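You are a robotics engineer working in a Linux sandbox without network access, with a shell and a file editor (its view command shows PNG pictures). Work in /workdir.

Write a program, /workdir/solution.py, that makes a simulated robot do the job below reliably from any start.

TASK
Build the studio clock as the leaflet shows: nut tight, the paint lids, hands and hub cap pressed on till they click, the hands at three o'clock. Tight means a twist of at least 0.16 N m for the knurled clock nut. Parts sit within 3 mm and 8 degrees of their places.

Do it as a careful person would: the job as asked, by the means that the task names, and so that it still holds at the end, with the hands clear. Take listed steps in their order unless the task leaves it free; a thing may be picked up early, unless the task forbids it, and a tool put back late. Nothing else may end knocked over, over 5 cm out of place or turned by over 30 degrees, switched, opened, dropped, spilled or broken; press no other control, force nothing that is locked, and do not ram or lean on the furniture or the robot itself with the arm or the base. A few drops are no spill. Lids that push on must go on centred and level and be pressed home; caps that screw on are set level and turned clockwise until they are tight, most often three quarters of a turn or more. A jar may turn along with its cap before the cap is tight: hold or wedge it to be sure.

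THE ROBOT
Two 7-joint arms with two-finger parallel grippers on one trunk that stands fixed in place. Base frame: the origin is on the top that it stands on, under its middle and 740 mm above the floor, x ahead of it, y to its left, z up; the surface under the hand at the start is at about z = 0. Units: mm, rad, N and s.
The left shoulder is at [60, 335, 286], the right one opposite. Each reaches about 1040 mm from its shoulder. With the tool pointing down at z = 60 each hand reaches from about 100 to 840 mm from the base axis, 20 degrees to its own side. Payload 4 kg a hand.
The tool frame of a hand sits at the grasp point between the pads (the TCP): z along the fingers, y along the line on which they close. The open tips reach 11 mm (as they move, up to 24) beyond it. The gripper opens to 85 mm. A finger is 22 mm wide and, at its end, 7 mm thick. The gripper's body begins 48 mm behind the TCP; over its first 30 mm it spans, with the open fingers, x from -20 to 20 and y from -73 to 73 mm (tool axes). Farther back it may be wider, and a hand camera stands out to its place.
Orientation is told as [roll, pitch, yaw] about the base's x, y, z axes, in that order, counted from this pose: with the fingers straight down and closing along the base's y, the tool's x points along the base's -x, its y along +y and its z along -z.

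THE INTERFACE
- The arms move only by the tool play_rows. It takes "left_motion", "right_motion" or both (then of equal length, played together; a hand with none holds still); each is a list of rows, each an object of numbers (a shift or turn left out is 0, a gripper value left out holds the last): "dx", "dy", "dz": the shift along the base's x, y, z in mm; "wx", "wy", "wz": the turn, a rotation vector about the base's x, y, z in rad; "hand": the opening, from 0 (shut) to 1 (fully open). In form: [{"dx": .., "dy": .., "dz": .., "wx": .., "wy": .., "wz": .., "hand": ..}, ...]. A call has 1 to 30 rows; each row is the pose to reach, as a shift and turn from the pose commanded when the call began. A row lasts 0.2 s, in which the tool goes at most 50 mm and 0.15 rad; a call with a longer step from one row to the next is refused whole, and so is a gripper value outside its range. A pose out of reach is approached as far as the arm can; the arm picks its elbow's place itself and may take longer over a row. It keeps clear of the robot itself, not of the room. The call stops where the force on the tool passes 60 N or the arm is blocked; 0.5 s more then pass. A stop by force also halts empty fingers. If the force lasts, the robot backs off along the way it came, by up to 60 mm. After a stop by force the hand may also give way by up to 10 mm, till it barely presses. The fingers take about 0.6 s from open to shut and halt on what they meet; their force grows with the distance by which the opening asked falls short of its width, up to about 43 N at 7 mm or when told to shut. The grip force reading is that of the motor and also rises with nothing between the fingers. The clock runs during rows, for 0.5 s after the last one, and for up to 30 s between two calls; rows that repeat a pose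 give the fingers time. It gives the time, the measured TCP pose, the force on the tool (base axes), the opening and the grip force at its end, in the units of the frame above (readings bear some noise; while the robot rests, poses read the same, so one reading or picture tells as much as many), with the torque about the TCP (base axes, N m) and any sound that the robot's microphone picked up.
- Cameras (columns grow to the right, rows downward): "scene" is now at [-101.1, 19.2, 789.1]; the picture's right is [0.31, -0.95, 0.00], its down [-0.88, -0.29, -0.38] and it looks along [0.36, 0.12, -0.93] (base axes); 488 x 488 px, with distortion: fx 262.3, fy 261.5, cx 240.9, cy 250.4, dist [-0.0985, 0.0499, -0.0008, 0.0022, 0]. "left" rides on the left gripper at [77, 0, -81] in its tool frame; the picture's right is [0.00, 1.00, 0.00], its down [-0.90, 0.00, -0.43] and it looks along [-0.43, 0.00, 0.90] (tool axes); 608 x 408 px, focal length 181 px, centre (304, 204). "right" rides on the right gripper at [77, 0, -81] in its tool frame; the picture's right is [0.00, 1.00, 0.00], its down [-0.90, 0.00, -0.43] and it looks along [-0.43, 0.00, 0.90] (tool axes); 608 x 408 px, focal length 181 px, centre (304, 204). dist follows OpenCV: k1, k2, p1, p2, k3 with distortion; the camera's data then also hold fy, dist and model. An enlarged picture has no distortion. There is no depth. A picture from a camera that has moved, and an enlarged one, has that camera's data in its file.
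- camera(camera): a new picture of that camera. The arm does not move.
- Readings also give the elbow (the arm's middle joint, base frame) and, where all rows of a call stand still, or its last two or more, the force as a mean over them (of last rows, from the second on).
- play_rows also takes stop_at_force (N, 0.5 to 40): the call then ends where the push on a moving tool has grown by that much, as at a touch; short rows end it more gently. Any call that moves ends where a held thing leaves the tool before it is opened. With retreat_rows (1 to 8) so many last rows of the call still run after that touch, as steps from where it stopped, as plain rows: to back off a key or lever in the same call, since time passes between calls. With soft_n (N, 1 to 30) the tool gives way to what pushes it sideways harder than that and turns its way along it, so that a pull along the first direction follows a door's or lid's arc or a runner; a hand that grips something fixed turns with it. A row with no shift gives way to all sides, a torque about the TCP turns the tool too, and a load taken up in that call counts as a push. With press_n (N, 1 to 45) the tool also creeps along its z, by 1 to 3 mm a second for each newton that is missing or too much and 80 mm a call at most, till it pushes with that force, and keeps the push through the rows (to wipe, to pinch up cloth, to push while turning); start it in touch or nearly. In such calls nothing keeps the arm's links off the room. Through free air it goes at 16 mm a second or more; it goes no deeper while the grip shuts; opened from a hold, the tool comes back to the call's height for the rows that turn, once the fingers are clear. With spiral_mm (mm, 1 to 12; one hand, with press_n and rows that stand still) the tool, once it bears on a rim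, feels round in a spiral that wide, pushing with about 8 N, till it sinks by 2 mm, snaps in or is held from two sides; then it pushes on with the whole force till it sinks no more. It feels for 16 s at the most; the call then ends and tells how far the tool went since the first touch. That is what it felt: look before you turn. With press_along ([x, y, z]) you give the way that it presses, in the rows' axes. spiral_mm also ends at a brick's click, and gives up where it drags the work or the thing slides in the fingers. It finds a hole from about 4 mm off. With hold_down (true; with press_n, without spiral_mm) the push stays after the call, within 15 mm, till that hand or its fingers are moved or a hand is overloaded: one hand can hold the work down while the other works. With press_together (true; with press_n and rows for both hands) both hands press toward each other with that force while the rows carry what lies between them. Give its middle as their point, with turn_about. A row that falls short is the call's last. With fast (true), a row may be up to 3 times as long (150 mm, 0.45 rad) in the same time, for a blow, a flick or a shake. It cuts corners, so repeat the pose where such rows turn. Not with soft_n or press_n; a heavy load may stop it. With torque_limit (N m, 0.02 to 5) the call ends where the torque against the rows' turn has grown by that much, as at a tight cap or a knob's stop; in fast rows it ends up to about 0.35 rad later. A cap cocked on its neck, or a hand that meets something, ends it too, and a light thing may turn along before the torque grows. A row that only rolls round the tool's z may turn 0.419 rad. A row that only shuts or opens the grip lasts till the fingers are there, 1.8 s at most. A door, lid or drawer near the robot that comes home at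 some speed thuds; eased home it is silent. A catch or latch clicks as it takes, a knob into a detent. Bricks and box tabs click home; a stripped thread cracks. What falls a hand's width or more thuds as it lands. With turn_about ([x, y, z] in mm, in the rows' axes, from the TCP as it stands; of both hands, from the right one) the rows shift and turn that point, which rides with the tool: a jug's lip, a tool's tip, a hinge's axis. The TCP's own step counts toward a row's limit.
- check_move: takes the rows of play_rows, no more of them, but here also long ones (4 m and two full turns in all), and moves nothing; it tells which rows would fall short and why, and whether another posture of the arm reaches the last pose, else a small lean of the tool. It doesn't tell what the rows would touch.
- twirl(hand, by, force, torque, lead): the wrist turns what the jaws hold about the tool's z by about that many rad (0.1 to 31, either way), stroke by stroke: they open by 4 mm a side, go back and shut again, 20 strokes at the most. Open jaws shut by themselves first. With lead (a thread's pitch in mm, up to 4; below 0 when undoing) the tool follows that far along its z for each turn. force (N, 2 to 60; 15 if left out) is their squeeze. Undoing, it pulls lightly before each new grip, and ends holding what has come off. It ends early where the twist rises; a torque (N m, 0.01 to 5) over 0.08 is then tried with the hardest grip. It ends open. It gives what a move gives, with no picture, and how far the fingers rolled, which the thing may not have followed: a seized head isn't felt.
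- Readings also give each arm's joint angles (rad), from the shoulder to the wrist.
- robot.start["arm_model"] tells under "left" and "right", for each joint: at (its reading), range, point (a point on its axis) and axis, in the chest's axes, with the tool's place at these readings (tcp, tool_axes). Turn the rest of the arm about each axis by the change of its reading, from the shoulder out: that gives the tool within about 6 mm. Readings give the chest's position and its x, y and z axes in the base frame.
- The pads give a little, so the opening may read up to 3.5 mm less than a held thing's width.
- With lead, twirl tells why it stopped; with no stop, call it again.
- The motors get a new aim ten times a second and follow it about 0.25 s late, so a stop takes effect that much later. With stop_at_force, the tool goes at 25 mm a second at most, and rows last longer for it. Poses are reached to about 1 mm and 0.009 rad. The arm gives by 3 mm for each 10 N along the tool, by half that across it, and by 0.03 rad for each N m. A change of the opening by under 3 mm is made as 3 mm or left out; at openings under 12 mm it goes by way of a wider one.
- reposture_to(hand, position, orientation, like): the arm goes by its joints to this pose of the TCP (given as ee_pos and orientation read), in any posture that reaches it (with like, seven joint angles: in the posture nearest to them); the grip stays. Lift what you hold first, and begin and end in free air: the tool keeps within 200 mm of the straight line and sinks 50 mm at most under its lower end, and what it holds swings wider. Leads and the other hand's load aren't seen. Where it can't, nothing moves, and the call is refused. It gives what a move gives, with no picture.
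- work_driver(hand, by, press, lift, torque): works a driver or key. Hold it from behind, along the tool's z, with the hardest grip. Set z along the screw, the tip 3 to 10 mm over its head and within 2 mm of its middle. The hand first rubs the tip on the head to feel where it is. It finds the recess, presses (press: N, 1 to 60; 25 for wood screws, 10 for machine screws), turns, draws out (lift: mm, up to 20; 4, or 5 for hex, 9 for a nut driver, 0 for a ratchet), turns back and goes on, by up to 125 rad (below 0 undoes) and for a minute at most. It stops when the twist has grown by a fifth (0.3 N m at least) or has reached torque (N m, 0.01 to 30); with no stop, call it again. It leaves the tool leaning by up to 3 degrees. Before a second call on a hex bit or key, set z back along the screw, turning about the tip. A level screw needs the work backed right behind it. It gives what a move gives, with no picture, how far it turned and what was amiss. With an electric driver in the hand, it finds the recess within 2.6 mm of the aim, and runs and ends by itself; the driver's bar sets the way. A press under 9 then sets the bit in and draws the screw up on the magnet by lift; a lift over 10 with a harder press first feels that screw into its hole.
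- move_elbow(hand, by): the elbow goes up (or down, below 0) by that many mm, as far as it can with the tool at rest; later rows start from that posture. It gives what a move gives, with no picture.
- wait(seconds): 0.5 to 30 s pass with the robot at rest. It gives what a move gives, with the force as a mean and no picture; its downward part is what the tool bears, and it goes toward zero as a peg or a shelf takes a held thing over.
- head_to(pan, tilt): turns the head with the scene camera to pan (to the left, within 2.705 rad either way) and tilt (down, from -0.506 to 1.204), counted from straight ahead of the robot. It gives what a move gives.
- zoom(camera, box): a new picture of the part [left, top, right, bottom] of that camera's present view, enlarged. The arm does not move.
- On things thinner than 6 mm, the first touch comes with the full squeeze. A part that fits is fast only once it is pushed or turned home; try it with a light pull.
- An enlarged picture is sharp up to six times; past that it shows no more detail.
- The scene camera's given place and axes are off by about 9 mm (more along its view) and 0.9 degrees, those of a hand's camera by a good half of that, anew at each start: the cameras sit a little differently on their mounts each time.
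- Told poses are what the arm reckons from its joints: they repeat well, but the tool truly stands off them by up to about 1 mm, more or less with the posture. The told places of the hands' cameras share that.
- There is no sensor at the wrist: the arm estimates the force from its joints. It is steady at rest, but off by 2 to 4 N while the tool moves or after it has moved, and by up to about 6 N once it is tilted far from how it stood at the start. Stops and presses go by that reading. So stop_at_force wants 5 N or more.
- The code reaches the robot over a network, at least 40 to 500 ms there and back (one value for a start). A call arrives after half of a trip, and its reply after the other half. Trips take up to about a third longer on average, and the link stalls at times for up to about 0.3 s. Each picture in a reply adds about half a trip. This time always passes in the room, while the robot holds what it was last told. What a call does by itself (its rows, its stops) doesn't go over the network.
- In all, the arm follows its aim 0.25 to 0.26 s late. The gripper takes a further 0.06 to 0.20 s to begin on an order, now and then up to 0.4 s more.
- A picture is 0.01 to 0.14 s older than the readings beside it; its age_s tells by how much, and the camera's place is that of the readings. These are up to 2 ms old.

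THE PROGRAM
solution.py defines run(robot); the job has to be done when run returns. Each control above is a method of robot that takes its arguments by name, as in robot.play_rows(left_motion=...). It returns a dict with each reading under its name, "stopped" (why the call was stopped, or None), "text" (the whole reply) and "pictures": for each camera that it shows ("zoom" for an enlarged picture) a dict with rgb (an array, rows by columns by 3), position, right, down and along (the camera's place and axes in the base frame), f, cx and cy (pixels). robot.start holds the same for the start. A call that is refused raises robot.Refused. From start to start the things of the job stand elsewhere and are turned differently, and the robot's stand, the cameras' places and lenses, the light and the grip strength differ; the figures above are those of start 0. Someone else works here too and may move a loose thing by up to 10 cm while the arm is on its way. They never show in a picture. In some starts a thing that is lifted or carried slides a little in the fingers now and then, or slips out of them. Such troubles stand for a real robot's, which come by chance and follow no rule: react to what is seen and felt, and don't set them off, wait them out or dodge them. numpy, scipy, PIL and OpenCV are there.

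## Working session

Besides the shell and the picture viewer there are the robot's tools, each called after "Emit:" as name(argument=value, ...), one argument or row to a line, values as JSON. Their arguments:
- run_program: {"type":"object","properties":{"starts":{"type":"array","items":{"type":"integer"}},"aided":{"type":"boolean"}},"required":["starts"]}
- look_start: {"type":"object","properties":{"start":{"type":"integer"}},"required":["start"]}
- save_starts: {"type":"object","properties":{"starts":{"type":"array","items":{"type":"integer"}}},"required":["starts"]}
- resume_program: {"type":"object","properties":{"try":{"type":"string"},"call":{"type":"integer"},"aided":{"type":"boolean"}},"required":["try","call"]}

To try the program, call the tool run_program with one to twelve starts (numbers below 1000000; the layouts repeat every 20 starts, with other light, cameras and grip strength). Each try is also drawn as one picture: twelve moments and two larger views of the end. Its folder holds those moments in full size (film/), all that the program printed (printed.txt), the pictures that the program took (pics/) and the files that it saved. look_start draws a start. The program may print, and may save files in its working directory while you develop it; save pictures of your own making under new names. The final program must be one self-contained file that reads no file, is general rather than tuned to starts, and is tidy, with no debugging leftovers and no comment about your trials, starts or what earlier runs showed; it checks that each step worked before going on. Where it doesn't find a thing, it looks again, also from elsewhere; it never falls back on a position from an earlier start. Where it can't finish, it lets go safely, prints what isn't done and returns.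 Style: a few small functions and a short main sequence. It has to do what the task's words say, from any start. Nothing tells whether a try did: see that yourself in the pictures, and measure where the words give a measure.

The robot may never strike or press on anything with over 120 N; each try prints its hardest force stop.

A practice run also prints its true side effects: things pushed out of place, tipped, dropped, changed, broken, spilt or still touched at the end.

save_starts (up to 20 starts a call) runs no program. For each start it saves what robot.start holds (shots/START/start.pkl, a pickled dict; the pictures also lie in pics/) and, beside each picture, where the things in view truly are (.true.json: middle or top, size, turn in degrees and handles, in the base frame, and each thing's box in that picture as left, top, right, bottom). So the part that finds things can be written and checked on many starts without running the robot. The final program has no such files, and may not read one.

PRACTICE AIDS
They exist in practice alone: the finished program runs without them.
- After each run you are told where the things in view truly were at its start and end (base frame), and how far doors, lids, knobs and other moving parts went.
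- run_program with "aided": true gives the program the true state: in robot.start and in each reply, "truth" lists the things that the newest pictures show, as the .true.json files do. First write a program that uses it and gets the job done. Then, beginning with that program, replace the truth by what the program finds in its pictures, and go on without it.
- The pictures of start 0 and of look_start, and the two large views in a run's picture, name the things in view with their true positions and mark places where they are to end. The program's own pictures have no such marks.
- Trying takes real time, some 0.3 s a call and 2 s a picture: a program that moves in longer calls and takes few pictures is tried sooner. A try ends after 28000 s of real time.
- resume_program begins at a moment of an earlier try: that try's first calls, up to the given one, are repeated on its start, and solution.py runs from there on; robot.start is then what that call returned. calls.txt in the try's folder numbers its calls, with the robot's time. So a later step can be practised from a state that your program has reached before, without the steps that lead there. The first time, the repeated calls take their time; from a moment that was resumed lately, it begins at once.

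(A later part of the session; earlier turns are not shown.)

```bash
cd /workdir && cat src/40_bench.py src/50_planning.py
```

```text
# ---------------------------------------------------------------- what the robot knows of the bench

class Bench:
    def __init__(self, robot):
        self.robot = robot
        self.arms = [Arm(robot, "left"), Arm(robot, "right")]
        self.arm = self.arms[0]     # the arm at work
        self.clock = None           # the clock's frame
        self.shaft = np.zeros(2)    # the shaft's place in that frame
        self.built = []             # the parts that are on the clock
        self.placed = None          # the part that was last let go at its seat
        self.wound = 0.0            # how far the nut has been turned down
        self.seen = {}              # the newest sighting of each loose part
        self.wary = False           # whether a try at the present part has failed
        self.doubts = []            # (part, spot) pairs at which taking the part has failed
        self.misses = []            # stances in which a grip has failed
        self.rail = None            # the pose of the rail that the gasket and the washer lie on
        self.table = None

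    def use(self, arm):
        """Clears the way for one arm."""
        for other in self.arms:
            if other is not arm:
                other.park()
        self.arm = arm
        return arm

    def overlook(self, y):
        """Holds a hand's camera high above the table at this y."""
        arm = self.use(self.arms[0 if y > 100 else 1])
        arm.swing(arm.within(np.array([LANE, y]), 390, 620), 300, arm.sign * PI / 2)
        return arm

    def wide_views(self):
        yield from map(View, self.robot.start["pictures"].values())
        for y in (250, 650, -150):
            yield self.overlook(y).look()

    def find_back(self):
        for view in self.wide_views():
            for score, frame in spot(view, back.marks, 0, [0]):
                if score > 0.75:
                    self.clock = frame
                    return
        raise Trouble("the clock's back is nowhere to be seen")

    def landmark(self, arm):
        """A loose round part that lies well for calibrating this arm's camera."""
        loose = [part for part in lids if part in self.seen] or [part for part in [cap] if part in self.seen]
        if not loose:
            raise Trouble(f"there is nothing to calibrate the {arm.side} camera on")
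        return min(loose, key=lambda part: abs(length(xy(self.seen[part].frame) - arm.shoulder) - 470))

    def calibrate(self, arm, part):
        """Finds how the hand's camera sits, from views of one thing with the wrist rolled in steps."""
        guess = self.clock if part is back else self.seen[part].frame
        self.use(arm).limber()
        for _ in range(4):
            middle, views, frames = arm.within(xy(guess), 250, 690), [], []
            for roll in np.linspace(0.6, 5.0, 5):
                stance = stance_at(middle, 75, arm.yaw(middle, roll))
                arm.go(stance, angle=0.39, dwell=2) if views else arm.travel(stance, opening=85)
                views.append(arm.look(guess[:3, 3], part.shape.size / 2 + 45))
                frame = self.glimpse(views[-1], part, guess, [frame[2, 3] for frame in frames[-1:]] or (0, -9, 9, -18, 18))
                if frame is None:
                    break
                frames.append(frame)
            else:
                mount, guess, share = calibrate(views, part.shape, frames)
                if share > 0.55:
                    arm.mount, arm.calibrated = mount, True
                    self.clock = guess if part is back else self.clock
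                    return
            found = [Sighting(score, frame, None) for score, frame in spot(arm.look(), part.marks, 0, [0])]
            guess = likeliest(found, guess).frame if found else guess
        raise Trouble(f"the {arm.side} camera could not be calibrated")

    @staticmethod
    def glimpse(view, part, guess, heights):
        """The pose of a thing near a guess, by a camera that is not yet calibrated."""
        for height in heights:
            found = likeliest(sightings(view, part, height), guess)
            if found and found.score > 0.4 and length(xy(found.frame) - xy(guess)) < 45:
                frame, share = locate(view, part.shape, found.frame, 2, 0.02 * part.keyed, rise=6, tip=0.01)
                if share > 0.55:
                    return frame
        return None

    def survey(self):
        """Looks over the table from above and notes where each loose part lies."""
        loose = [part for part in STEPS if part not in self.built]
        views, found = [], []
        for y in xy(self.clock)[1] + np.array([260, -100, -460]):
            arm = self.overlook(y)
            wide = arm.look()
            tiles = [self.masked(arm.look(np.array([x, y + side, 0]), 170)) for x in (160, 470) for side in (-110, 110)]
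            views += [wide, *tiles]
            for part in loose:
                for view in [wide] if part is palette else tiles:
                    found += [(part, seen) for seen in sightings(view, part, part.grounds[0])]
        found.sort(key=lambda pair: -self.belief(*pair))
        self.seen = {}
        for part, seen in found:
            free = all(length(xy(seen.frame) - xy(other.frame)) > 14 for other in self.seen.values())
            if part not in self.seen and seen.score > 0.2 and free:
                self.seen[part] = seen
        self.align_rings()
        self.table = Table(views, [self.clock] + [self.seen[part].frame for part in [palette] if part in self.seen])

    def belief(self, part, seen):
        """A sighting counts for more where the part lay before, and for less where it has misled."""
        def near(spot):
            return length(xy(seen.frame) - spot) < 14

        doubts = sum(what is part and near(spot) for what, spot in self.doubts)
        known = part in self.seen and near(xy(self.seen[part].frame))
        return seen.score - length(xy(seen.frame) - xy(self.clock)) / 3000 - 0.1 * doubts + 0.2 * known

    def doubt(self, part):
        """Gives up a sighting that has misled."""
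        self.doubts.append((part, xy(self.seen.pop(part).frame)))

    def align_rings(self):
        """Notes the rail that the gasket and the washer lie on, and gives them its heading."""
        lying = [self.seen[part] for part in (gasket, washer) if part in self.seen]
        if self.rail is None and len(lying) == 2:
            first, second = (xy(seen.frame) for seen in lying)
            self.rail = pose(*(first + second) / 2, 0, np.arctan2(*(second - first)[::-1]))
        for seen in lying * (self.rail is not None):
            seen.frame = pose(*seen.frame[:3, 3], heading(self.rail))

    def over_rail(self, points):
        if self.rail is None:
            return np.zeros(len(points), bool)
        return np.all(np.abs(apply(np.linalg.inv(self.rail), points)[:, :2]) < (42, 7), 1)

    def gap(self, points):
        """How far these points are from what the clock has at their heights."""
        rows, local = columns(self.built), apply(np.linalg.inv(self.clock), points)
        gaps = length(local[..., None, :2] - rows[:, :2]) - rows[:, 2]
        return np.where(local[..., 2:] < rows[:, 3], gaps, np.inf).min(-1)

    def grounds(self, part, frame):
        """The heights at which a part may lie there; a low one fits under the palette's rim."""
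        if part is not palette and self.gap(frame[:3, 3] * (1, 1, 0)) < (5 if part in lids else -9):
            return (29 if palette in self.built else 20,)
        return part.grounds

    def room(self, points, clock=True):
        """How far these points are from all that lies on the table, the clock included or not."""
        taken = [(xy(seen.frame), min(part.shape.size, 40)) for part, seen in self.seen.items()]
        discs = [(xy(self.clock @ pose(x, y)), radius) for x, y, radius, _ in columns(self.built)]
        if clock:
            return self.table.room(points, taken + [(spot, radius + 4) for spot, radius in discs], [])
        return self.table.room(points, taken, [(spot, radius + 22) for spot, radius in discs])

    def masked(self, view, parts=None):
        """Hides fitted parts in a picture, lest they be taken for others; by default all that stand on the palette."""
        for part in self.built[STEPS.index(washer):] if parts is None else parts:
            view.blockers.append(apply(self.seat(part), part.shape.bulk * (1.15, 1.15, 1)))
        return view

    def sight_clock(self, arm, hiding=(), turn=0.06):
        """Measures the clock's pose, and follows it if it was moved."""
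        for _ in range(2):
            view = arm.look(self.clock[:3, 3] + (0, 0, 25), 85)
            view.blockers += hiding
            frame, share = locate(view, face([*self.built, self.placed]), self.clock, 5, turn, rise=1.5, tip=0.005)
            if share > 0.45:
                self.clock = pose(*frame[:3, 3], heading(frame))
                return
            self.seek_clock(arm.look())
        raise Trouble("the clock is not where it was")

    def seek_clock(self, view):
        """Looks for the clock anywhere in a wide picture; tells whether it was found."""
        for whole in [back] * (palette not in self.built) + [palette] * (gasket in self.built):
            shape, unseat = face([*self.built, whole]), np.linalg.inv(whole.seat)
            guesses = [frame @ unseat for _, frame in spot(view, whole.marks, whole.seat[2, 3], angles(whole.yaws))]
            fits = [locate(view, shape, guess, 16, PI if whole is back else 0.27, rise=1.5)
                    for guess in [self.clock, *guesses] if length(xy(guess) - xy(self.clock)) < 150]
            frame, share = max(fits, key=lambda fit: fit[1])
            if share > 0.55:
                if whole is palette:
                    frame = right_way_round(view, frame @ whole.seat, heading(self.clock)) @ unseat
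                    self.placed = self.placed if palette in self.built else palette
                self.clock = frame
                return True
        return False

    def find_clock(self):
        """Looks for the clock from high above."""
        if not any(self.seek_clock(self.overlook(xy(self.clock)[1] + side).look()) for side in (0, 200, -200)):
            raise Trouble("the clock is nowhere to be seen")

    def sight_shaft(self, arm):
        """Measures where the shaft stands, for the movement has play in its pocket."""
        middle = xy(self.clock)
        self.use(arm).limber()
        arm.travel(stance_at(arm.within(middle, 240, 705), 80, arm.nearest_yaw(middle, 0.6, 5)), opening=45)
        self.sight_clock(arm)
        guess = self.clock @ pose(*self.shaft, 4)
        frame, share = locate(arm.look(guess[:3, 3] + (0, 0, 50), 15), Shape(SHAFT[1:]), guess, 2.5)
        if share > 0.4:
            self.shaft = xy(np.linalg.inv(self.clock) @ frame)

    def seat(self, part):
        """Where a part belongs."""
        on_shaft = part is not movement and part not in lids
        return self.clock @ pose(*self.shaft * on_shaft * (0.5 if part is palette else 1)) @ part.seat


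# ---------------------------------------------------------------- choosing grips

TILTS = (0.0, 0.1, -0.1, 0.2, -0.2, 0.32, -0.32, 0.45)


@dataclass
class Plan:
    cost: float
    arm: Arm
    pick: np.ndarray
    put: np.ndarray
    final: bool = True      # false if the part is only taken to a spare place
    handle: Part = None     # what is gripped, if that is not the part's body


def awkwardness(bench, arm, stance):
    gap = bench.table.clearance(apply(tool(stance), BODY)).min()
    return arm.strain(stance) + max(0, 25 - gap) / 5


def stance_through(arm, point, z, yaw, tilt):
    """The stance at this height in which the tool's axis runs through a point."""
    spot = point[:2] - direction(yaw) * np.tan(tilt) * (point[2] - z - 11 * abs(np.sin(tilt)))
    return arm.stance_for(tool(stance_at(spot, z, yaw, tilt)))


def grips(part, frame):
    """The turns at which a part can be gripped; a ring that lies on the rail is taken across it."""
    return (0, PI) if part in (gasket, washer) and frame[2, 3] > 12 else part.grips


def pick_stance(arm, part, frame, grip, tilt):
    """The stance for gripping an upright part."""
    ground = frame[2, 3]
    z = ground + (part.tip if ground > 12 or part is movement else max(part.tip, 0.4))
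    return stance_through(arm, apply(frame @ pose(yaw=grip), part.middle), z, heading(frame) + grip, tilt)


def footing(bench, part, seen, stance):
    """The share of the ground under the open fingers that something else takes up."""
    reach = part.gape / 2 + np.array([3, 8, 13, 18])
    points = apply(pose(*stance[:2], seen.frame[2, 3] + 4, stance[3]), box((-13, -7, 0, 7, 13), np.r_[reach, -reach], [0]))
    above_strip = stance[2] > 8.5 or seen.frame[2, 3] > 4
    return 1 - np.mean(seen.view.has(GROUND + " brown" if above_strip else "table", points) * ~bench.over_rail(points))


def crowding(bench, part, stance):
    """How far fingers that are opened for a part come too near to the clock."""
    return max(0, 3 - bench.gap(apply(tool(stance), finger_skin(part.gape + 2))).min())


def hemmed_in(bench, part, pick):
    """Whether a part on the table lies too close to the clock to be gripped or, after a mishap, to be seen whole."""
    frame = bench.seen[part].frame
    return frame[2, 3] < 20 and (crowding(bench, part, pick) > 3 or bench.wary and bench.gap(apply(frame, (0, 0, 9))) < 18)


def pick_cost(bench, arm, part, seen, pick):
    failures = sum(np.all(np.abs(pick - miss) < (4, 4, 4, 0.3, 0.05)) for miss in bench.misses)
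    clutter = 0 if part in (palette, stem) else 8 * footing(bench, part, seen, pick) + min(crowding(bench, part, pick), 6)
    return awkwardness(bench, arm, pick) + clutter + failures + (0.5 if arm.parked else 0.1 * abs(pick[3] - arm.stance[3]))


def put_cost(bench, arm, part, put):
    return awkwardness(bench, arm, put) + (crowding(bench, part, put) / 2 if part in lids else 0)


def overhang(grip):
    """The cost of holding the palette by two wells that are far from its heavy end."""
    return 0.6 * (grip - PI) ** 2


def best_put(bench, arm, part, hold, goal, free):
    """The least awkward stance that brings a held part to the goal, with its cost; free leaves its turn open."""
    stances = [arm.stance_for(goal @ pose(yaw=yaw) @ np.linalg.inv(hold)) for yaw in angles(24 if free else 1)]
    costs = [put_cost(bench, arm, part, stance) for stance in stances]
    return min(costs), stances[np.argmin(costs)]


def plans(bench, arms, part, seen, goal, free, fuss):
    """Ways for one arm to take a part to the goal, the best first; fuss is the cost of tilting the tool."""
    found, turns = [], grips(part, seen.frame)
    for arm in arms:
        for tilt in TILTS[:1] if part is palette else TILTS:
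            picks = [pick_stance(arm, part, seen.frame, grip, tilt) for grip in turns]
            costs = [pick_cost(bench, arm, part, seen, pick) + overhang(grip) * (part is palette)
                     for pick, grip in zip(picks, turns)]
            for index in np.argsort(costs)[:7 if part is palette else 2]:
                if costs[index] < 12:
                    hold = np.linalg.inv(tool(picks[index])) @ seen.frame
                    cost, put = best_put(bench, arm, part, hold, goal, free)
                    found.append(Plan(costs[index] + cost + fuss * abs(put[4]), arm, picks[index], put))
    return sorted(found, key=lambda plan: plan.cost)


def stance_on(seat, yaw, tilt):
    """The stance in the air with the lowest point of the finger tips above a seat."""
    return stance_at(xy(seat) - 8 * np.sign(tilt) * direction(yaw), CARRY - 8, yaw, tilt)


def stance_over(bench, part):
    """The arm, and its stance in the air, with which to work on a part that is at its seat."""
    def cost(arm, stance):
        change = 0.3 * abs(stance[3] - arm.stance[3]) if arm is bench.arm else 1
        return awkwardness(bench, arm, stance) + part.fuss * abs(stance[4]) + change

    seat = bench.seat(part)
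    yaws = heading(seat) + np.array(part.grips) if part.keyed else bench.arm.stance[3] + angles(24)
    options = [(arm, arm.stance_for(tool(stance_on(seat, yaw, tilt))))
               for arm in bench.arms for yaw in yaws for tilt in (TILTS[:1] if part is nut else TILTS)]
    return min(options, key=lambda option: cost(*option))


def spare_place(bench, near, room):
    """A place on the table with this much room around it that both arms reach with ease."""
    spots = box(np.arange(130, 460, 15), np.arange(-300, 301, 15), [0])
    costs = 3 * outside(bench.room(spots), room, np.inf) + length(spots[:, :2] - xy(near)) / 10
    for arm in bench.arms:
        costs += outside(length(spots[:, :2] - arm.shoulder), 270, 660)
    return pose(*spots[costs.argmin()])


def relays(bench, part, arms):
    """Ways to take a part to a spare place, with the cost of fitting it from there."""
    if part in (gasket, washer, palette):
        return []
    seen = bench.seen[part]
    spare = spare_place(bench, seen.frame, part.shape.size + 35)
    stops = [Sighting(1, spare @ pose(yaw=yaw), seen.view) for yaw in angles(4 if part.keyed else 1)]
    onward = [plan.cost for stop in stops
              for plan in plans(bench, bench.arms, part, stop, bench.seat(part), not part.keyed, part.fuss)]
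    found = plans(bench, arms, part, seen, spare, True, 1)
    if part is movement:
        found += [replace(plan, cost=plan.cost + 2, handle=stem) for plan in plans(bench, arms, stem, seen, spare, True, 1)]
    return [replace(plan, cost=plan.cost + min(onward, default=99) + 1, final=False) for plan in found]


def first_in_reach(bench, options):
    for plan in sorted(options, key=lambda plan: plan.cost)[:16]:
        arm = bench.use(plan.arm)
        arm.limber()
        if arm.reaches(*arm.route(arm.stance, plan.pick), plan.pick, *arm.route(plan.pick, plan.put), plan.put):
            return plan
    return None


def choose(bench, part, arms):
    """The best plan that one of these arms can carry out, by way of a spare place if that is easier."""
    direct = plans(bench, arms, part, bench.seen[part], bench.seat(part), not part.keyed, part.fuss)
    easy = [plan for plan in direct if plan.cost < 2.5][:6]
    plan = first_in_reach(bench, easy) or first_in_reach(bench, direct[len(easy):][:10] + relays(bench, part, arms))
    if plan is None:
        raise Trouble(f"no arm reaches the {part.name}")
    return plan


def tipped_picks(bench, part, frame):
    """Ways to grip a part that leans or lies, as (cost, arm, stance, turn about the closing line toward upright)."""
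    axis, found = frame[:3, 2], []
    yaws = heading(frame) + np.array(part.grips) if part.keyed else np.arctan2(axis[1], axis[0]) + angles(4)
    for arm, yaw, tilt, aside in itertools.product(bench.arms, yaws, np.linspace(-1, 1, 11), (0, 5, -5)):
        point = apply(frame, part.middle) + aside * np.r_[direction(yaw), 0]
        pick = stance_through(arm, point, max(part.shape.foot(frame), 0) + 0.6, yaw, tilt)
        skew = abs(axis[:2] @ direction(yaw + PI / 2))
        turn = np.clip(np.arctan2(axis[:2] @ direction(yaw), axis[2]), -1.4, 1.4)
        x, _, z = apply(np.linalg.inv(tool(pick)) @ frame, part.shape.centre)
        cost = (pick_cost(bench, arm, part, bench.seen[part], pick) + 0.6 * outside(x, -6, 6) + 0.6 * outside(z, 0, 22)
                + 0.5 * abs(tilt) + 1.5 * lean(frame) + abs(aside) / 20)
        found.append((cost + 30 * skew + 5 * outside(tilt - turn, -0.55, 1.0) - 1.5 * abs(turn), arm, pick, turn))
        found.append((cost + 30 * skew * (1 - skew) + 3, arm, pick, 0))
    return sorted(found, key=lambda option: option[0])


def choose_righting(bench, part, frame):
    """The best plan for taking a part that leans or lies to a spare place, turning it toward upright on the way."""
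    spare, options = spare_place(bench, frame, 85), []
    for cost, arm, pick, turn in tipped_picks(bench, part, frame)[:12]:
        hold, puts = np.linalg.inv(tool(pick)) @ frame, []
        for yaw in angles(12):
            goal = part.shape.resting(tool(stance_at((0, 0), 0, yaw, pick[4] - turn)) @ hold, xy(spare), 0)
            put = arm.stance_for(goal @ np.linalg.inv(hold))
            body = apply(tool(put), BODY)
            cramped = outside(bench.room(body), 15, np.inf) @ (body[:, 2] < 55) / 30
            effort = awkwardness(bench, arm, put) + cramped + 0.1 * abs(put[3] - pick[3])
            puts.append(Plan(cost + effort, arm, pick, put, final=False))
        options += sorted(puts, key=lambda plan: plan.cost)[:3]
    plan = first_in_reach(bench, options)
    if plan is None:
        raise Trouble(f"no arm can stand the {part.name} up")
    return plan


def cramping(bench, frames):
    """For each of these poses of the clock, how short of room the palette would be."""
    board = np.vstack([circle(113, 0, count=24), box((-110, -135, -160, -185), (-75, -45, -15, 15, 45, 70, 90), [0])])
    return np.maximum(0, 14 - bench.room(np.array([apply(frame, board) for frame in frames]), clock=False)).sum(1) / 10


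def best_shift(bench, spot):
    """A short shift of the clock that takes it away from a spot and into nothing else."""
    shifts = np.c_[25 * direction(angles(12)), np.zeros(12)]
    costs = cramping(bench, [pose(*shift) @ bench.clock for shift in shifts]) - bench.gap((*spot, 0) - shifts) / 2
    return shifts[costs.argmin()]


def best_clock_pose(bench):
    """A pose for the back, near its present one, that leaves room for the palette and is well in reach."""
    shifts = np.vstack([[0, 0], 20 * direction(angles(8)), 40 * direction(angles(12))])
    frames = np.array([pose(*xy(bench.clock) + shift, 0, heading(bench.clock) + turn)
                       for shift in shifts for turn in angles(36)])
    source = bench.seen[palette].frame
    lifter = min(bench.arms, key=lambda arm: length(xy(source) - arm.shoulder))

    def strains(frame):
        return np.array([lifter.strain(pick_stance(lifter, palette, frame, grip, 0)) for grip in palette.grips])

    def cost(frame):
        reach = min(outside(length(xy(frame) - arm.shoulder), 245, 690) for arm in bench.arms)
        changed = length(xy(frame) - xy(bench.clock)) / 40 + 0.3 * abs(wrap(heading(frame) - heading(bench.clock)))
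        return reach / 8 + changed + min(lifting + strains(frame)) + 0.3 * abs(wrap(heading(frame) - heading(source)))

    lifting = strains(source) + overhang(np.array(palette.grips))
    cramped = cramping(bench, frames)
    return frames[min(np.flatnonzero(cramped < cramped.min() + 4), key=lambda index: cramped[index] + cost(frames[index]))]
```

```bash
cd /workdir && cat src/60_handling.py
```

```text
# ---------------------------------------------------------------- taking and bringing

def refind(bench, arm, part):
    """Looks for a part near where it was last seen."""
    last = bench.seen[part].frame
    for radius in (part.shape.size + 60, 400):
        view = bench.masked(arm.look(last[:3, 3], radius))
        found = likeliest(sightings(view, part, last[2, 3], last), last)
        if found and found.score > 0.4 and length(xy(found.frame) - xy(last)) < 135:
            grounds = bench.grounds(part, found.frame)
            found.frame = at_level(view, found.frame, np.clip(found.frame[2, 3], min(grounds), max(grounds)))
            if not part.keyed:
                found.frame = pose(*found.frame[:3, 3], heading(last))
            bench.seen[part] = found
            return True
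    return False


def measure(bench, arm, part):
    """The pose of a part under the hand, from the sighting from above and a close picture."""
    seen = bench.seen[part]
    views = [seen.view, arm.look(apply(seen.frame, (0, 0, 6)), part.shape.size + 8)]
    close, share = locate(views[1], part.shape, seen.frame, 6, 0.04 * part.keyed, rise=4)
    z, grounds = crossing(views, [seen.frame[:3, 3], close[:3, 3]])[2], bench.grounds(part, seen.frame)
    share -= wrong_end(views[1], part, close)
    if part.leans and share - stray(z, grounds) < 0.65:
        frame, score = tumbled(views, part, seen.frame, grounds)
        lead = 0.2 if part in lids and not bench.wary else -0.1
        if score > max(0.4, share + lead) and lean(frame) > 0.7 * part.leans[0]:
            return frame
    if share < (0.25 if part in lids else 0.4):
        if bench.wary:
            bench.doubt(part)
        raise Trouble(f"the {part.name} is not where it was")
    ground = min(grounds, key=lambda ground: abs(ground - z))
    return at_level(views[1], close, np.clip(z, ground - 1.3, ground + 1.3))


def look_down(bench, arm, part, plan):
    """Finds a part afresh from nearly straight above, or with all of the palette in view, and else from another side."""
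    def cost(stance):
        halfway = (apply(tool(stance), LENS)[:2] + middle) / 2
        off_centre = reaches[0] - length(stance[:2] - middle)
        return (awkwardness(bench, arm, stance) + 0.4 * abs(stance[3] - plan.pick[3]) + off_centre / 50
                + max(0, 20 - from_posts(halfway)) / 5)

    middle, reaches = xy(bench.seen[part].frame), (20, 0) if part is palette else (80, 50, 20)
    yaws = plan.pick[3] + wrap(angles(12))
    stances = [stance_at(middle + reach * direction(yaw), CARRY, yaw) for yaw in yaws for reach in reaches]
    for _ in range(2):
        arm.travel(min(stances, key=cost), opening=85)
        if refind(bench, arm, part):
            return True
        stances = [stance for stance in stances if length(apply(tool(stance), LENS) - apply(arm.now, LENS)) > 45]
    return False


def approach(bench, part):
    """Finds the part afresh from above with the arm that is to take it; gives that arm's plan."""
    plan = choose(bench, part, bench.arms)
    for looks in range(4):
        arm = plan.arm
        if not arm.calibrated:
            bench.calibrate(arm, bench.landmark(arm))
        if part is palette:
            bench.sight_shaft(arm)
        before = bench.seen[part].frame
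        if not look_down(bench, arm, part, plan):
            bench.doubt(part)
            raise Trouble(f"the {part.name} is not where it was")
        stayed = length(xy(bench.seen[part].frame) - xy(before)) < 20
        plan = choose(bench, part, [arm] if stayed and looks else bench.arms)
        if stayed and plan.arm is arm:
            return plan
    raise Trouble(f"the {part.name} does not stay in its place")


def close_on(bench, arm, part, pick, frame):
    """Lowers the open fingers around a part that lies in this pose, and grips it."""
    bench.misses.append(pick)
    if arm.lower(pick) > (5 if lean(frame) > 0.1 else 1.5):
        raise Trouble(f"the fingers found no room beside the {part.name}")
    for _ in range(3):
        arm.grip(part.squeeze)
        if holds(arm, part, 2.5):
            break
    else:
        raise Trouble(f"the {part.name} is not between the fingers")
    bench.misses.pop()
    arm.load, arm.source = np.linalg.inv(arm.now) @ frame, pick
    arm.load[1, 3] -= apply(arm.load, part.shape.centre)[1]


def take(bench, part, plan):
    """Measures a part from close by and grips it; gives the plan for carrying it."""
    arm, handle = plan.arm, plan.handle or part
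    arm.travel(at_height(plan.pick, CARRY), opening=handle.gape + 5 * (part is not palette))
    if arm.lower(raised(plan.pick, 45 if part is movement else 32)) > 4:
        bench.doubt(part)
        raise Trouble(f"something is in the way above the {part.name}")
    frame = measure(bench, arm, part)
    if lean(frame) > 0.1:
        plan = choose_righting(bench, part, frame)
        plan.arm.travel(at_height(plan.pick, CARRY), opening=part.gape + 5)
        close_on(bench, plan.arm, part, plan.pick, frame)
        return plan
    bench.seen[part].frame = frame
    grip = min(grips(handle, frame), key=lambda grip: abs(wrap(heading(frame) + grip - plan.pick[3])))
    pick = pick_stance(arm, handle, frame, grip, plan.pick[4])
    arm.go(at_height(pick, arm.stance[2]))
    close_on(bench, arm, handle, pick, frame)
    return plan


def holds(arm, part, slack=3.5):
    return abs(arm.opening - part.width) < slack


def check_hold(arm, part):
    """The pose of a held part in the tool's frame, as the camera shows it."""
    expected, shape = arm.now @ arm.load, squeezed_gasket(arm.opening) if part is gasket else part.shape
    view = arm.look(apply(expected, (0, 0, 6)), shape.size + 8)
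    loose = {"rise": 3, "tip": 0.05} if part is palette else {}
    frame, share = locate(view, shape, expected, 3, 0.15 * part.keyed, **loose)
    slid, slid_share = locate_held(view, shape, expected, arm.now, 0.25 * (part in (movement, palette)))
    sunk, tipped = expected[2, 3] - slid[2, 3], lean(np.linalg.inv(expected) @ slid)
    if sunk > 1.7 and slid_share > share - 0.1 or tipped > 0.06 and slid_share > share + 0.1:
        frame, share = slid, slid_share
    if share < 0.3 or not holds(arm, part):
        raise Trouble(f"the {part.name} has slipped in the fingers")
    return np.linalg.inv(arm.now) @ frame


def still_holds(arm, part):
    """The soft gasket does not show in the fingers' opening, so it is looked for."""
    held = arm.now @ arm.load
    return fit(arm.look(held[:3, 3], 30), part.marks[:1], held) > 0.4 if part is gasket else holds(arm, part)


def hover(bench, arm, part):
    """Brings a held part above its seat; gives the stance that would seat it."""
    for _ in range(4):
        _, put = best_put(bench, arm, part, arm.load, bench.seat(part), not part.keyed)
        arm.travel(raised(put, 76 - part.seat[2, 3] - min(part.tip, 0)))
        arm.load = check_hold(arm, part)
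        held = arm.now @ arm.load
        if part is not palette:
            bench.sight_clock(arm, [apply(held, points) for points in part.shape.solids or [part.shape.points]])
        seat = bench.seat(part)
        shift = seat[:3, 3] - held[:3, 3]
        turn = wrap(heading(seat) - heading(held)) * part.keyed
        if length(shift[:2]) < 6 and abs(turn) < 0.2 and lean(held) < 0.04:
            return stance_of(pose(*seat[:3, 3], turn) @ pose(*-held[:3, 3]) @ arm.now, arm.stance[3])
    raise Trouble(f"the {part.name} does not stay over its seat")


def set_down(bench, arm, part, put):
    """Stands a held part on the ground below a stance."""
    put = at_height(put, max(put[2], -1))
    arm.travel(raised(put, 15))
    arm.lower(put, 7)
    frame = arm.now @ arm.load
    spot = apply(frame, part.shape.centre)
    ground = min(bench.grounds(part, frame), key=lambda ground: abs(ground - part.shape.foot(frame)))
    bench.seen[part].frame = pose(*spot[:2], ground, heading(frame))
    let_go(arm, part)


def let_go(arm, part):
    arm.load = None
    arm.grip(part.gape)
    arm.go(at_height(arm.stance, CARRY))


def insert(arm, part, put, short, clear=lambda: True):
    """Lowers a held part to so far short of its seat; where it bears on a rim, it is lifted and tried a little aside.

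    Gives the stance that seats it."""
    for offset in np.vstack([[0, 0], 0.9 * direction(angles(5) * 2), 1.7 * direction(angles(7) * 3)]):
        aim = stance_at(put[:2] + offset, *put[2:])
        arm.go(at_height(aim, arm.stance[2]), dwell=3)
        if arm.lower(raised(aim, short)) < 1.8 and clear():
            return aim
        arm.go(at_height(aim, arm.height() + 5))
    raise Trouble(f"the {part.name} does not go in")


def offset(bench, arm, part):
    """How far a part is shifted and turned from its place, as the empty hand's camera shows it."""
    if part is palette:
        arm.go(stance_at(xy(bench.clock), CARRY, *arm.stance[3:]))
    bench.sight_clock(arm)
    seat = bench.seat(part)
    view = bench.masked(arm.look(apply(seat, (0, 0, 6)), part.shape.size + 8), bench.built[STEPS.index(part) + 1:])
    frame, share = locate(view, SUNK_MOVEMENT if part is movement else part.shape, seat, 5, 0.3 * part.keyed)
    return length(xy(frame) - xy(seat)) if share > 0.25 else np.inf, wrap(heading(frame) - heading(seat)) * part.keyed


def sits(bench, arm, part):
    shift, turn = offset(bench, arm, part)
    return shift < (2.6 if part in (movement, *hands, cap) else 1.6) and abs(turn) < (0.125 if part in hands else 0.09)
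```

```bash
cd /workdir && cat src/70_fitting.py; cat dev/trace.py
```

```text
# ---------------------------------------------------------------- fitting the parts

def place_movement(bench, arm, part, put):
    arm.lower(insert(arm, part, put, 7), 6)


def place_gasket(bench, arm, part, put):
    """The gasket is tight on the thread; it is started in the grip."""
    insert(arm, part, put, 25)
    arm.press(14, rows=5)
    arm.ease()


def place_palette(bench, arm, part, put):
    """The palette hides the clock and tips in the fingers where it bears on something, so it is watched on the way down."""
    def level():
        return lean(np.linalg.inv(arm.load) @ check_hold(arm, part)) < 0.016

    for short in (39, 17, 4):
        put = insert(arm, part, put, short, level)
    arm.lower(put, 6)


def place_washer(bench, arm, part, put):
    """The finger tips reach below the washer, so it slides the last bit by itself."""
    insert(arm, part, put, 4.5)


def place_nut(bench, arm, part, put):
    """Sets the nut on the thread and gives it a first turn."""
    insert(arm, part, put, 7)
    arm.press(6, rows=4)
    bench.wound = 0.0
    wind(bench, arm, PI)


def place_snap(bench, arm, part, put):
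    """Lids and cap are first pressed in the grip; a hand only lightly, for its hub turns when the pads slide on it."""
    insert(arm, part, put, 2)
    for force in [7] if part in hands else [17, 25]:
        if not arm.clicked:
            arm.press(force)
    arm.ease()


def come_over(bench, part, opening):
    """Holds the empty hand above a part that is at its seat."""
    arm, stance = stance_over(bench, part)
    bench.use(arm).limber()
    arm.travel(stance, opening=part.gape)
    bench.sight_clock(arm)
    arm.go(stance_on(bench.seat(part), *stance[3:]), opening=opening, dwell=4)
    return arm


def tamp(bench, part, top, opening, home):
    """Presses on a part's top with the finger tips till it is home, ever harder while it does not give way."""
    arm = come_over(bench, part, opening)
    above, force = arm.stance, 22
    arm.lower(at_height(above, top))
    for _ in range(6):
        before = arm.height()
        arm.press(force, rows=10)
        if done := home(arm):
            break
        force = min(force + 8 * (arm.height() > before - 5), 45)
    arm.ease()
    arm.grip(opening + 12)
    arm.go(above)
    arm.grip(40)
    if not done:
        raise Trouble(f"the {part.name} does not go home")


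def push_gasket(bench, part):
    tamp(bench, part, 33, 14, lambda arm: arm.height() < 23.5)


def push_washer(bench, part):
    """The washer may hang cocked on the thread."""
    if not sits(bench, bench.arm, part):
        tamp(bench, part, 33, 14, lambda arm: arm.height() < 33.5)


def clicked(bench):
    return any(arm.clicked for arm in bench.arms)


def push_snap(bench, part):
    if not clicked(bench):
        top = bench.seat(part)[2, 3] + (25 if part in lids else 14)
        tamp(bench, part, top, {hour_hand: 9.5, minute_hand: 8}.get(part, 0), lambda arm: arm.clicked)


def coax(bench, part, shift=(0, 0, 0), turn=0.0):
    """Grips a part that is on the shaft, and shifts or turns it with whatever it is fast to."""
    arm = come_over(bench, part, part.gape)
    pick = stance_through(arm, apply(bench.seat(part), part.middle), part.seat[2, 3] + 2.5, *arm.stance[3:])
    pick[3] -= turn
    arm.go(at_height(pick, arm.stance[2]))
    if arm.lower(pick) < 1.5:
        arm.grip(0)
        arm.move(pick + (*shift, turn, 0), step=4, dwell=3, stop_at_force=20)
    let_go(arm, part)


def make_room(bench, part):
    """Slides the clock away from a part that lies too close to it for the fingers."""
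    topmost = [other for other in (nut, *hands) if other in bench.built][-1]
    shift = best_shift(bench, xy(bench.seen[part].frame))
    coax(bench, topmost, shift)
    bench.clock = pose(*shift) @ bench.clock
    bench.find_clock()


def set_hand(bench, part):
    """Sets a hand right by its hub while it still turns on the shaft, and then presses it home."""
    for _ in range(3):
        shift, turn = offset(bench, bench.arm, part)
        if clicked(bench) or abs(turn) < 0.04 or shift > 2:
            break
        coax(bench, part, turn=-turn)
    push_snap(bench, part)


def stroke_end(arm):
    """The yaw at which a clockwise stroke of the wrist ends."""
    return min(arm.yaw(arm.stance, roll) for roll in (0.45, 0.45 + 1.5 * PI))


def wind(bench, arm, angle, **options):
    """Turns the gripped nut clockwise by this angle, or as far as the wrist goes."""
    before = arm.stance[3]
    arm.roll_to(max(before - angle, min(stroke_end(arm), before)), dwell=2, **options)
    bench.wound += before - arm.stance[3]


def wind_home(bench, arm):
    """Turns the nut in small steps through the rest of a stroke; tells whether it got tight.

    The torque's reading is rough. Surer signs are that the whole clock turns along or that the fingers ride up on the nut's
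    corners; either takes 0.2 N m. The last steps are made while pressing the clock down, which gives some margin."""
    narrowest = arm.opening
    bench.sight_clock(arm, turn=0.25)
    while arm.stance[3] > stroke_end(arm) + 0.5:
        before, narrowest = heading(bench.clock), min(narrowest, arm.opening)
        wind(bench, arm, 0.2)
        bench.sight_clock(arm, turn=0.2)
        if wrap(before - heading(bench.clock)) > 0.07 or arm.opening > narrowest + 0.9:
            for _ in range(2):
                wind(bench, arm, 0.17, press_n=6)
                bench.sight_clock(arm, turn=0.2)
            arm.ease()
            return True
    return False


def tighten(bench, part):
    """Turns the nut down stroke by stroke: briskly along the free thread, then with care till it is tight."""
    arm = come_over(bench, part, part.gape)
    middle = arm.stance[:2]
    for _ in range(12):
        arm.roll_to(stroke_end(arm) + 1.5 * PI)
        if arm.lower(stance_at(middle, 34, arm.stance[3])) > 2:
            raise Trouble("the fingers found no room beside the nut")
        arm.grip(0)
        if not holds(arm, part):
            raise Trouble("the nut is not between the fingers")
        if bench.wound < FREE_THREAD:
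            wind(bench, arm, FREE_THREAD - bench.wound, torque_limit=0.55)
        if wind_home(bench, arm):
            let_go(arm, part)
            bench.find_clock()
            return come_over(bench, part, part.gape)
        arm.grip(part.gape)
    raise Trouble("the nut does not tighten")


def plan_turn(bench, goal):
    """The easiest way for an arm to take the back by its movement toward a goal."""
    turn = np.clip(wrap(heading(goal) - heading(bench.clock)), -1.7, 1.7)
    change = pose(*xy(goal), 0, heading(bench.clock) + turn) @ np.linalg.inv(bench.clock)
    options = []
    for arm, grip, tilt in itertools.product(bench.arms, movement.grips, TILTS):
        pick = pick_stance(arm, movement, bench.seat(movement), grip, tilt)
        put = stance_of(change @ tool(pick), pick[3])
        options.append(Plan(arm.strain(pick) + arm.strain(put) + 5 * abs(tilt) + arm.parked / 2, arm, pick, put))
    return min(options, key=lambda plan: plan.cost)


def face_clock(bench):
    """Turns the back by its movement so that the palette will have room."""
    goal = best_clock_pose(bench)
    for _ in range(4):
        if abs(wrap(heading(goal) - heading(bench.clock))) < 0.1 and length(xy(goal) - xy(bench.clock)) < 8:
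            return
        plan, before = plan_turn(bench, goal), bench.clock
        arm = bench.use(plan.arm)
        arm.limber()
        arm.travel(at_height(plan.pick, 70), opening=movement.gape)
        bench.sight_clock(arm)
        if length(xy(bench.clock) - xy(before)) > 10:
            goal = best_clock_pose(bench)
            continue
        pick = stance_of(bench.clock @ np.linalg.inv(before) @ tool(plan.pick), plan.pick[3])
        arm.go(at_height(pick, 70))
        if arm.lower(raised(pick, 1)) < 2:
            arm.grip(0)
            held = np.linalg.inv(arm.now) @ bench.clock
            arm.move(at_height(plan.put, arm.stance[2]), step=10, dwell=2)
            bench.clock = pose(*xy(arm.now @ held), 0, heading(arm.now @ held))
        let_go(arm, movement)
        bench.sight_clock(arm)


PLACE = {movement: place_movement, gasket: place_gasket, palette: place_palette, washer: place_washer, nut: place_nut}
SECURE = {gasket: push_gasket, washer: push_washer, nut: tighten, hour_hand: set_hand, minute_hand: set_hand,
          **dict.fromkeys([*lids, cap], push_snap)}


# ---------------------------------------------------------------- the job

def bring(bench, part):
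    """Takes a part to its seat, or to a spare place from which it is easier to fit."""
    if part is palette:
        face_clock(bench)
    plan = approach(bench, part)
    if nut in bench.built and hemmed_in(bench, part, plan.pick):
        make_room(bench, part)
        return
    plan = take(bench, part, plan)
    arm = plan.arm
    if not plan.final:
        set_down(bench, arm, part, raised(plan.put, -1))
        return
    PLACE.get(part, place_snap)(bench, arm, part, hover(bench, arm, part))
    del bench.seen[part]
    bench.placed = part
    let_go(arm, part)


def look_for(bench, part):
    """Finds a part that was lost from sight, at its seat or on the table."""
    bench.find_clock()
    arm, stance = stance_over(bench, part)
    bench.use(arm).limber()
    arm.travel(at_height(stance, CARRY), opening=85)
    if sits(bench, arm, part):
        bench.placed = part
        return
    bench.survey()
    if part not in bench.seen:
        raise Trouble(f"the {part.name} is nowhere to be seen")


def attempt(bench, part):
    if part not in bench.seen:
        look_for(bench, part)
    for _ in range(6):
        if bench.placed is not part:
            bring(bench, part)
    if bench.placed is part and part in SECURE:
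        SECURE[part](bench, part)
    if bench.placed is not part or not sits(bench, bench.arm, part):
        raise Trouble(f"the {part.name} does not sit in its place")
    bench.built.append(part)


def recover(bench, part):
    """Empties the hand safely after a try that failed."""
    arm, bench.placed = bench.arm, None
    if arm.load is not None and still_holds(arm, part):
        set_down(bench, arm, part, arm.source)
        bench.find_clock()
        return
    if arm.load is not None:
        bench.seen.pop(part, None)
    if arm.stance[2] < 70:
        arm.grip(max(arm.opening + 4, part.gape) if arm.opening < 60 else arm.opening)
    arm.load = None
    arm.move(at_height(arm.stance, max(arm.stance[2], CARRY)))


def mount(bench, part, tries=6):
    """Fits one part; after a mishap it looks where the part has got to and tries again."""
    for arm in bench.arms:
        arm.clicked = False
    for failures in range(tries):
        bench.wary = failures > 0
        try:
            attempt(bench, part)
            break
        except (Trouble, bench.robot.Refused):
            with suppress(Trouble, bench.robot.Refused):
                recover(bench, part)
            if failures + 1 == tries:
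                raise
    if part in (movement, palette, lids[-1]):
        bench.sight_shaft(bench.arm)


def prepare(bench):
    """Finds the back, calibrates the hands' cameras on it and looks the table over."""
    for arm in bench.arms:
        arm.go(at_height(arm.stance, 310))
    bench.find_back()
    for arm in bench.arms:
        if length(xy(bench.clock) - arm.shoulder) < 790:
            bench.calibrate(arm, back)
    bench.survey()


def inspect(bench):
    """Looks the finished clock over; gives the parts that have left their places."""
    bench.arm.grip(85)
    return [part for part in (*hands, cap) if not sits(bench, bench.arm, part)]


def withdraw(bench):
    """Opens the hands and takes them clear of the work."""
    for arm in sorted(bench.arms, key=lambda arm: arm is not bench.arm):
        with suppress(Trouble, bench.robot.Refused):
            if arm.load is not None:
                arm.lower(at_height(arm.stance, 0))
                arm.grip(min(arm.opening + 9, 85))
            arm.park()


def run(robot):
    bench = Bench(robot)
    try:
        prepare(bench)
        for part in STEPS:
            mount(bench, part)
        for part in inspect(bench):
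            print(f"The {part.name} does not seem to be in its place.")
    except Exception as trouble:
        print(f"Stopped: {trouble}. Not fitted:", ", ".join(part.name for part in STEPS if part not in bench.built))
    withdraw(bench)


# ======== development tracing (not part of the final program)
import PIL.Image, functools, time, pickle, traceback
np.set_printoptions(precision=2, suppress=True, linewidth=200)
_log = open('log.txt', 'w'); _n = [0]; _depth = [0]; _calls = [0]; _B = [None]
def fmt(a): return np.array2string(np.asarray(a, float), precision=2, suppress_small=True, separator=' ').replace('  ', ' ').replace('  ', ' ')
def pf(T): return 'None' if T is None else fmt(np.r_[T[:3, 3], np.degrees(heading(T)), np.degrees(lean(T))])
def LOG(*a): print(' ' * _depth[0], *a, file=_log, flush=True)
def shot(view, shape, frame, tag):
    im = np.clip(view.rgb, 0, 255).astype(np.uint8).copy()
    pts, n, pix, found = edges(view, shape, frame, 2.5); p = view.project(apply(frame, pts))
    for q, e, f in zip(p, pix, found):
        cv2.circle(im, (int(q[0] * 16), int(q[1] * 16)), 20, (0, 255, 255) if f and length(q - e) < 1.3 else (255, 0, 0), -1, cv2.LINE_AA, 4)
    _n[0] += 1; cv2.putText(im, tag, (4, 400), 0, .7, (255, 255, 0), 2); PIL.Image.fromarray(im).save(f'v{_n[0]:03d}.jpg', quality=85); return _n[0]
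_locate = locate
def locate(view, shape, guess, *a, **k):
    import sys
    who = sys._getframe(1).f_code.co_name; f, s = _locate(view, shape, guess, *a, **k)
    if who not in ('sightings', 'tumbled'): LOG(f'loc {who} v{shot(view, shape, f, who)} s{s:.2f}', pf(f), 'd', fmt(f[:3, 3] - guess[:3, 3]), f'{np.degrees(wrap(heading(f) - heading(guess))):.1f}')
    return f, s
def _wrap(name, show=None, owner=None):
    f = getattr(owner, name) if owner else globals()[name]
    @functools.wraps(f)
    def g(*a, **k):
        tag = ' '.join(x.name if isinstance(x, Part) else x.side if isinstance(x, Arm) else '' for x in a).strip()
        if not show: LOG(f'{name} {tag} #{_calls[0]} t{max(A.reply["time_s"] for A in _B[0].arms):.0f}')
        _depth[0] += 1
        try: r = f(*a, **k)
        except Trouble as e:
            if not getattr(e, 'told', 0): e.told = 1; LOG('!! TROUBLE', e); print(f'#{_calls[0]}', str(e).replace('the ', '').replace('was stopped: stopped in', '')[:60])
            raise
        except Exception as e:
            if not getattr(e, 'told', 0): e.told = 1; LOG('!! CRASH', traceback.format_exc()); print('CRASH', repr(e)[:200])
            raise
        finally: _depth[0] -= 1
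        if show:
            t = show(a, r)
            if t: LOG(name, t)
        return r
    setattr(owner, name, g) if owner else globals().__setitem__(name, g)
def _snd(A): return ' | '.join(l[:200].replace('the force on the tool changed by as much as was asked', 'touch').split('; the commanded')[0] for l in A.reply['text'].split('\n') if not l.startswith(('time_s', 'left_', 'right_', 'chest', 'head', 'truth')) and 'joints allow' not in l)
def _st(A): return f"{fmt(stance_of(A.now, A.stance[3]))} F{fmt(A.reply[A.side + '_contact_force'])} o{A.opening} {_snd(A)}"
_wrap('offset', lambda a, r: fmt(r) if a[2] in hands else '')
for n in 'make_room mount bring look_for recover take hover set_down face_clock insert tamp tighten'.split(): _wrap(n)
for n in 'survey calibrate sight_shaft find_clock'.split(): _wrap(n, owner=Bench)
_wrap('choose', lambda a, r: f'{r.cost:.1f} {r.arm.side} {fmt(r.pick)} {fmt(r.put)} final {r.final} {"STEM" if r.handle else ""}')
_wrap('choose_righting', lambda a, r: f'{r.cost:.1f} {r.arm.side} {fmt(r.pick)} {fmt(r.put)}'); _wrap('tumbled', lambda a, r: f'v{shot(a[0][1], a[1].shape, r[0], "tumbled")} v{shot(a[0][0], a[1].shape, r[0], "tumbled")} {r[1]:.2f} {fmt(r[0][:3, 3])} axis {fmt(r[0][:3, 2])}')
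_wrap('refind', lambda a, r: f'{r} {a[0].seen[a[2]].score:.2f} {pf(a[0].seen[a[2]].frame)}')
_wrap('crossing', lambda a, r: fmt(r) if _depth[0] < 9 and __import__('sys')._getframe(2).f_code.co_name == 'measure' else ''); _wrap('best_clock_pose', lambda a, r: pf(a[0].clock) + ' -> ' + pf(r)); _wrap('wind', lambda a, r: f'{a[2]:.2f} twist {a[1].twist:.2f} wound {_B[0].wound:.1f} o{a[1].opening}')
_wrap('calibrate', lambda a, r: f'{fmt(r[0][:3, 3])} {pf(r[1])} {r[2]:.2f}')
_wrap('lower', lambda a, r: f'{r:.1f} ' + _st(a[0]), Arm); _wrap('press', lambda a, r: f'{a[1]} {r} ' + _st(a[0]), Arm)
_wrap('grip', lambda a, r: f'{a[1]:.0f} -> {_st(a[0])}', Arm)
_wrap('move', lambda a, r: f'{r[:14] if r else r} {_st(a[0])} q{fmt(a[0].joints)}' if (r and 'as was asked' not in r) or 'heard' in _snd(a[0]) else '', Arm)
_wrap('reaches', lambda a, r: '' if r else 'NO ' + _last[0]['text'][:300], Arm); _wrap('swing', lambda a, r: f'{a[0].side} {fmt(a[1])}', Arm)
_wrap('survey', lambda a, r: ' '.join(f'{p.name.split()[0]} {s.score:.2f}{fmt(xy(s.frame).round())}' for p, s in a[0].seen.items()) + f' wall {a[0].table.wall}', Bench)
_wrap('sight_shaft', lambda a, r: fmt(a[0].shaft), Bench)
_wrap('seek_clock', lambda a, r: f'{r} {pf(a[0].clock)}', Bench)
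_read = Arm.read
def _rd(self, reply): self.reply, self.twist = reply, reply[self.side + '_torque'][2]; return _read(self, reply)
Arm.read = _rd
_last = [None]; _Bench = Bench.__init__
def _init(self, robot): _Bench(self, robot); _B[0] = self
Bench.__init__ = _init
class _Robot:
    def __init__(self, robot): self.r = robot; self.n = 0; self.start = robot.start; self.Refused = robot.Refused
    def __getattr__(self, name):
        def g(**k):
            _calls[0] += 1; _last[0] = getattr(self.r, name)(**k); return _last[0]
        return g
def _dump(B):
    def vw(v): return dict(png=cv2.imencode('.png', v.rgb.astype(np.uint8))[1], d={k: x for k, x in v.__dict__.items() if k in ('focal', 'middle', 'told', 'camera', 'blockers')})
    views = {id(s.view): vw(s.view) for s in B.seen.values() if s.view is not None}
    D = dict(arms=[{k: x for k, x in A.__dict__.items() if k not in ('robot', 'reply')} for A in B.arms], views=views,
             seen={p.name: (s.score, s.frame, id(s.view)) for p, s in B.seen.items()}, built=[p.name for p in B.built], table=B.table.__dict__,
             rest={k: x for k, x in B.__dict__.items() if k not in ('robot', 'arms', 'seen', 'built', 'table', 'doubts', 'arm', 'placed')}, calls=_calls[0], arm=B.arms.index(B.arm))
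    pickle.dump(D, open(f'state{_calls[0]}.pkl', 'wb'))
def _load(B, path):
    D = pickle.load(open(path, 'rb')); P = {p.name: p for p in STEPS}; V = {}
    for k, v in D['views'].items():
        V[k] = View.__new__(View); V[k].__dict__.update(v['d'], blurs={}, rgb=cv2.imdecode(v['png'], 1).astype(np.float32))
    for A, d in zip(B.arms, D['arms']): A.__dict__.update(d)
    B.__dict__.update(D['rest']); B.seen = {P[n]: Sighting(s, f, V.get(v)) for n, (s, f, v) in D['seen'].items()}; B.built = [P[n] for n in D['built']]
    B.table = Table.__new__(Table); B.table.__dict__.update(D['table']); _calls[0] = D['calls']; B.arm = B.arms[D.get('arm', 0)]
_mount = mount
def mount(B, part):
    if part not in B.built: _dump(B); return _mount(B, part)
_locate_held = locate_held
def locate_held(view, shape, guess, hand, *a):
    f, s = _locate_held(view, shape, guess, hand, *a); R = hand[:3, :3].T
    pickle.dump(dict(png=cv2.imencode('.png', view.rgb.astype(np.uint8))[1], d={k: x for k, x in view.__dict__.items() if k in ('focal', 'middle', 'told', 'camera', 'blockers')},
                     guess=guess, hand=hand, part=STEPS[len(_B[0].built)].name), open(f'hold{_calls[0]}.pkl', 'wb'))
    LOG(f'held v{shot(view, shape, f, "held")} s{s:.2f}', fmt(R @ (f[:3, 3] - guess[:3, 3])), fmt(R @ Rotation.from_matrix(f[:3, :3] @ guess[:3, :3].T).as_rotvec())); return f, s
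_wrap('sits', lambda a, r: str(r)); _wrap('stance_over', lambda a, r: f'{r[0].side} {fmt(r[1])}')
_prepare = prepare
def prepare(B): _load(B, RESUME) if 'RESUME' in globals() else _prepare(B)
_run = run
def run(robot):
    t = time.process_time()
    try: _run(_Robot(robot))
    except Exception as e: LOG(traceback.format_exc()); print('CRASH', ''.join(traceback.format_exception(e)[-1 if isinstance(e, Trouble) else -3:])[-400:])
    print('built', len(_B[0].built), f'cpu {time.process_time() - t:.0f}')
```

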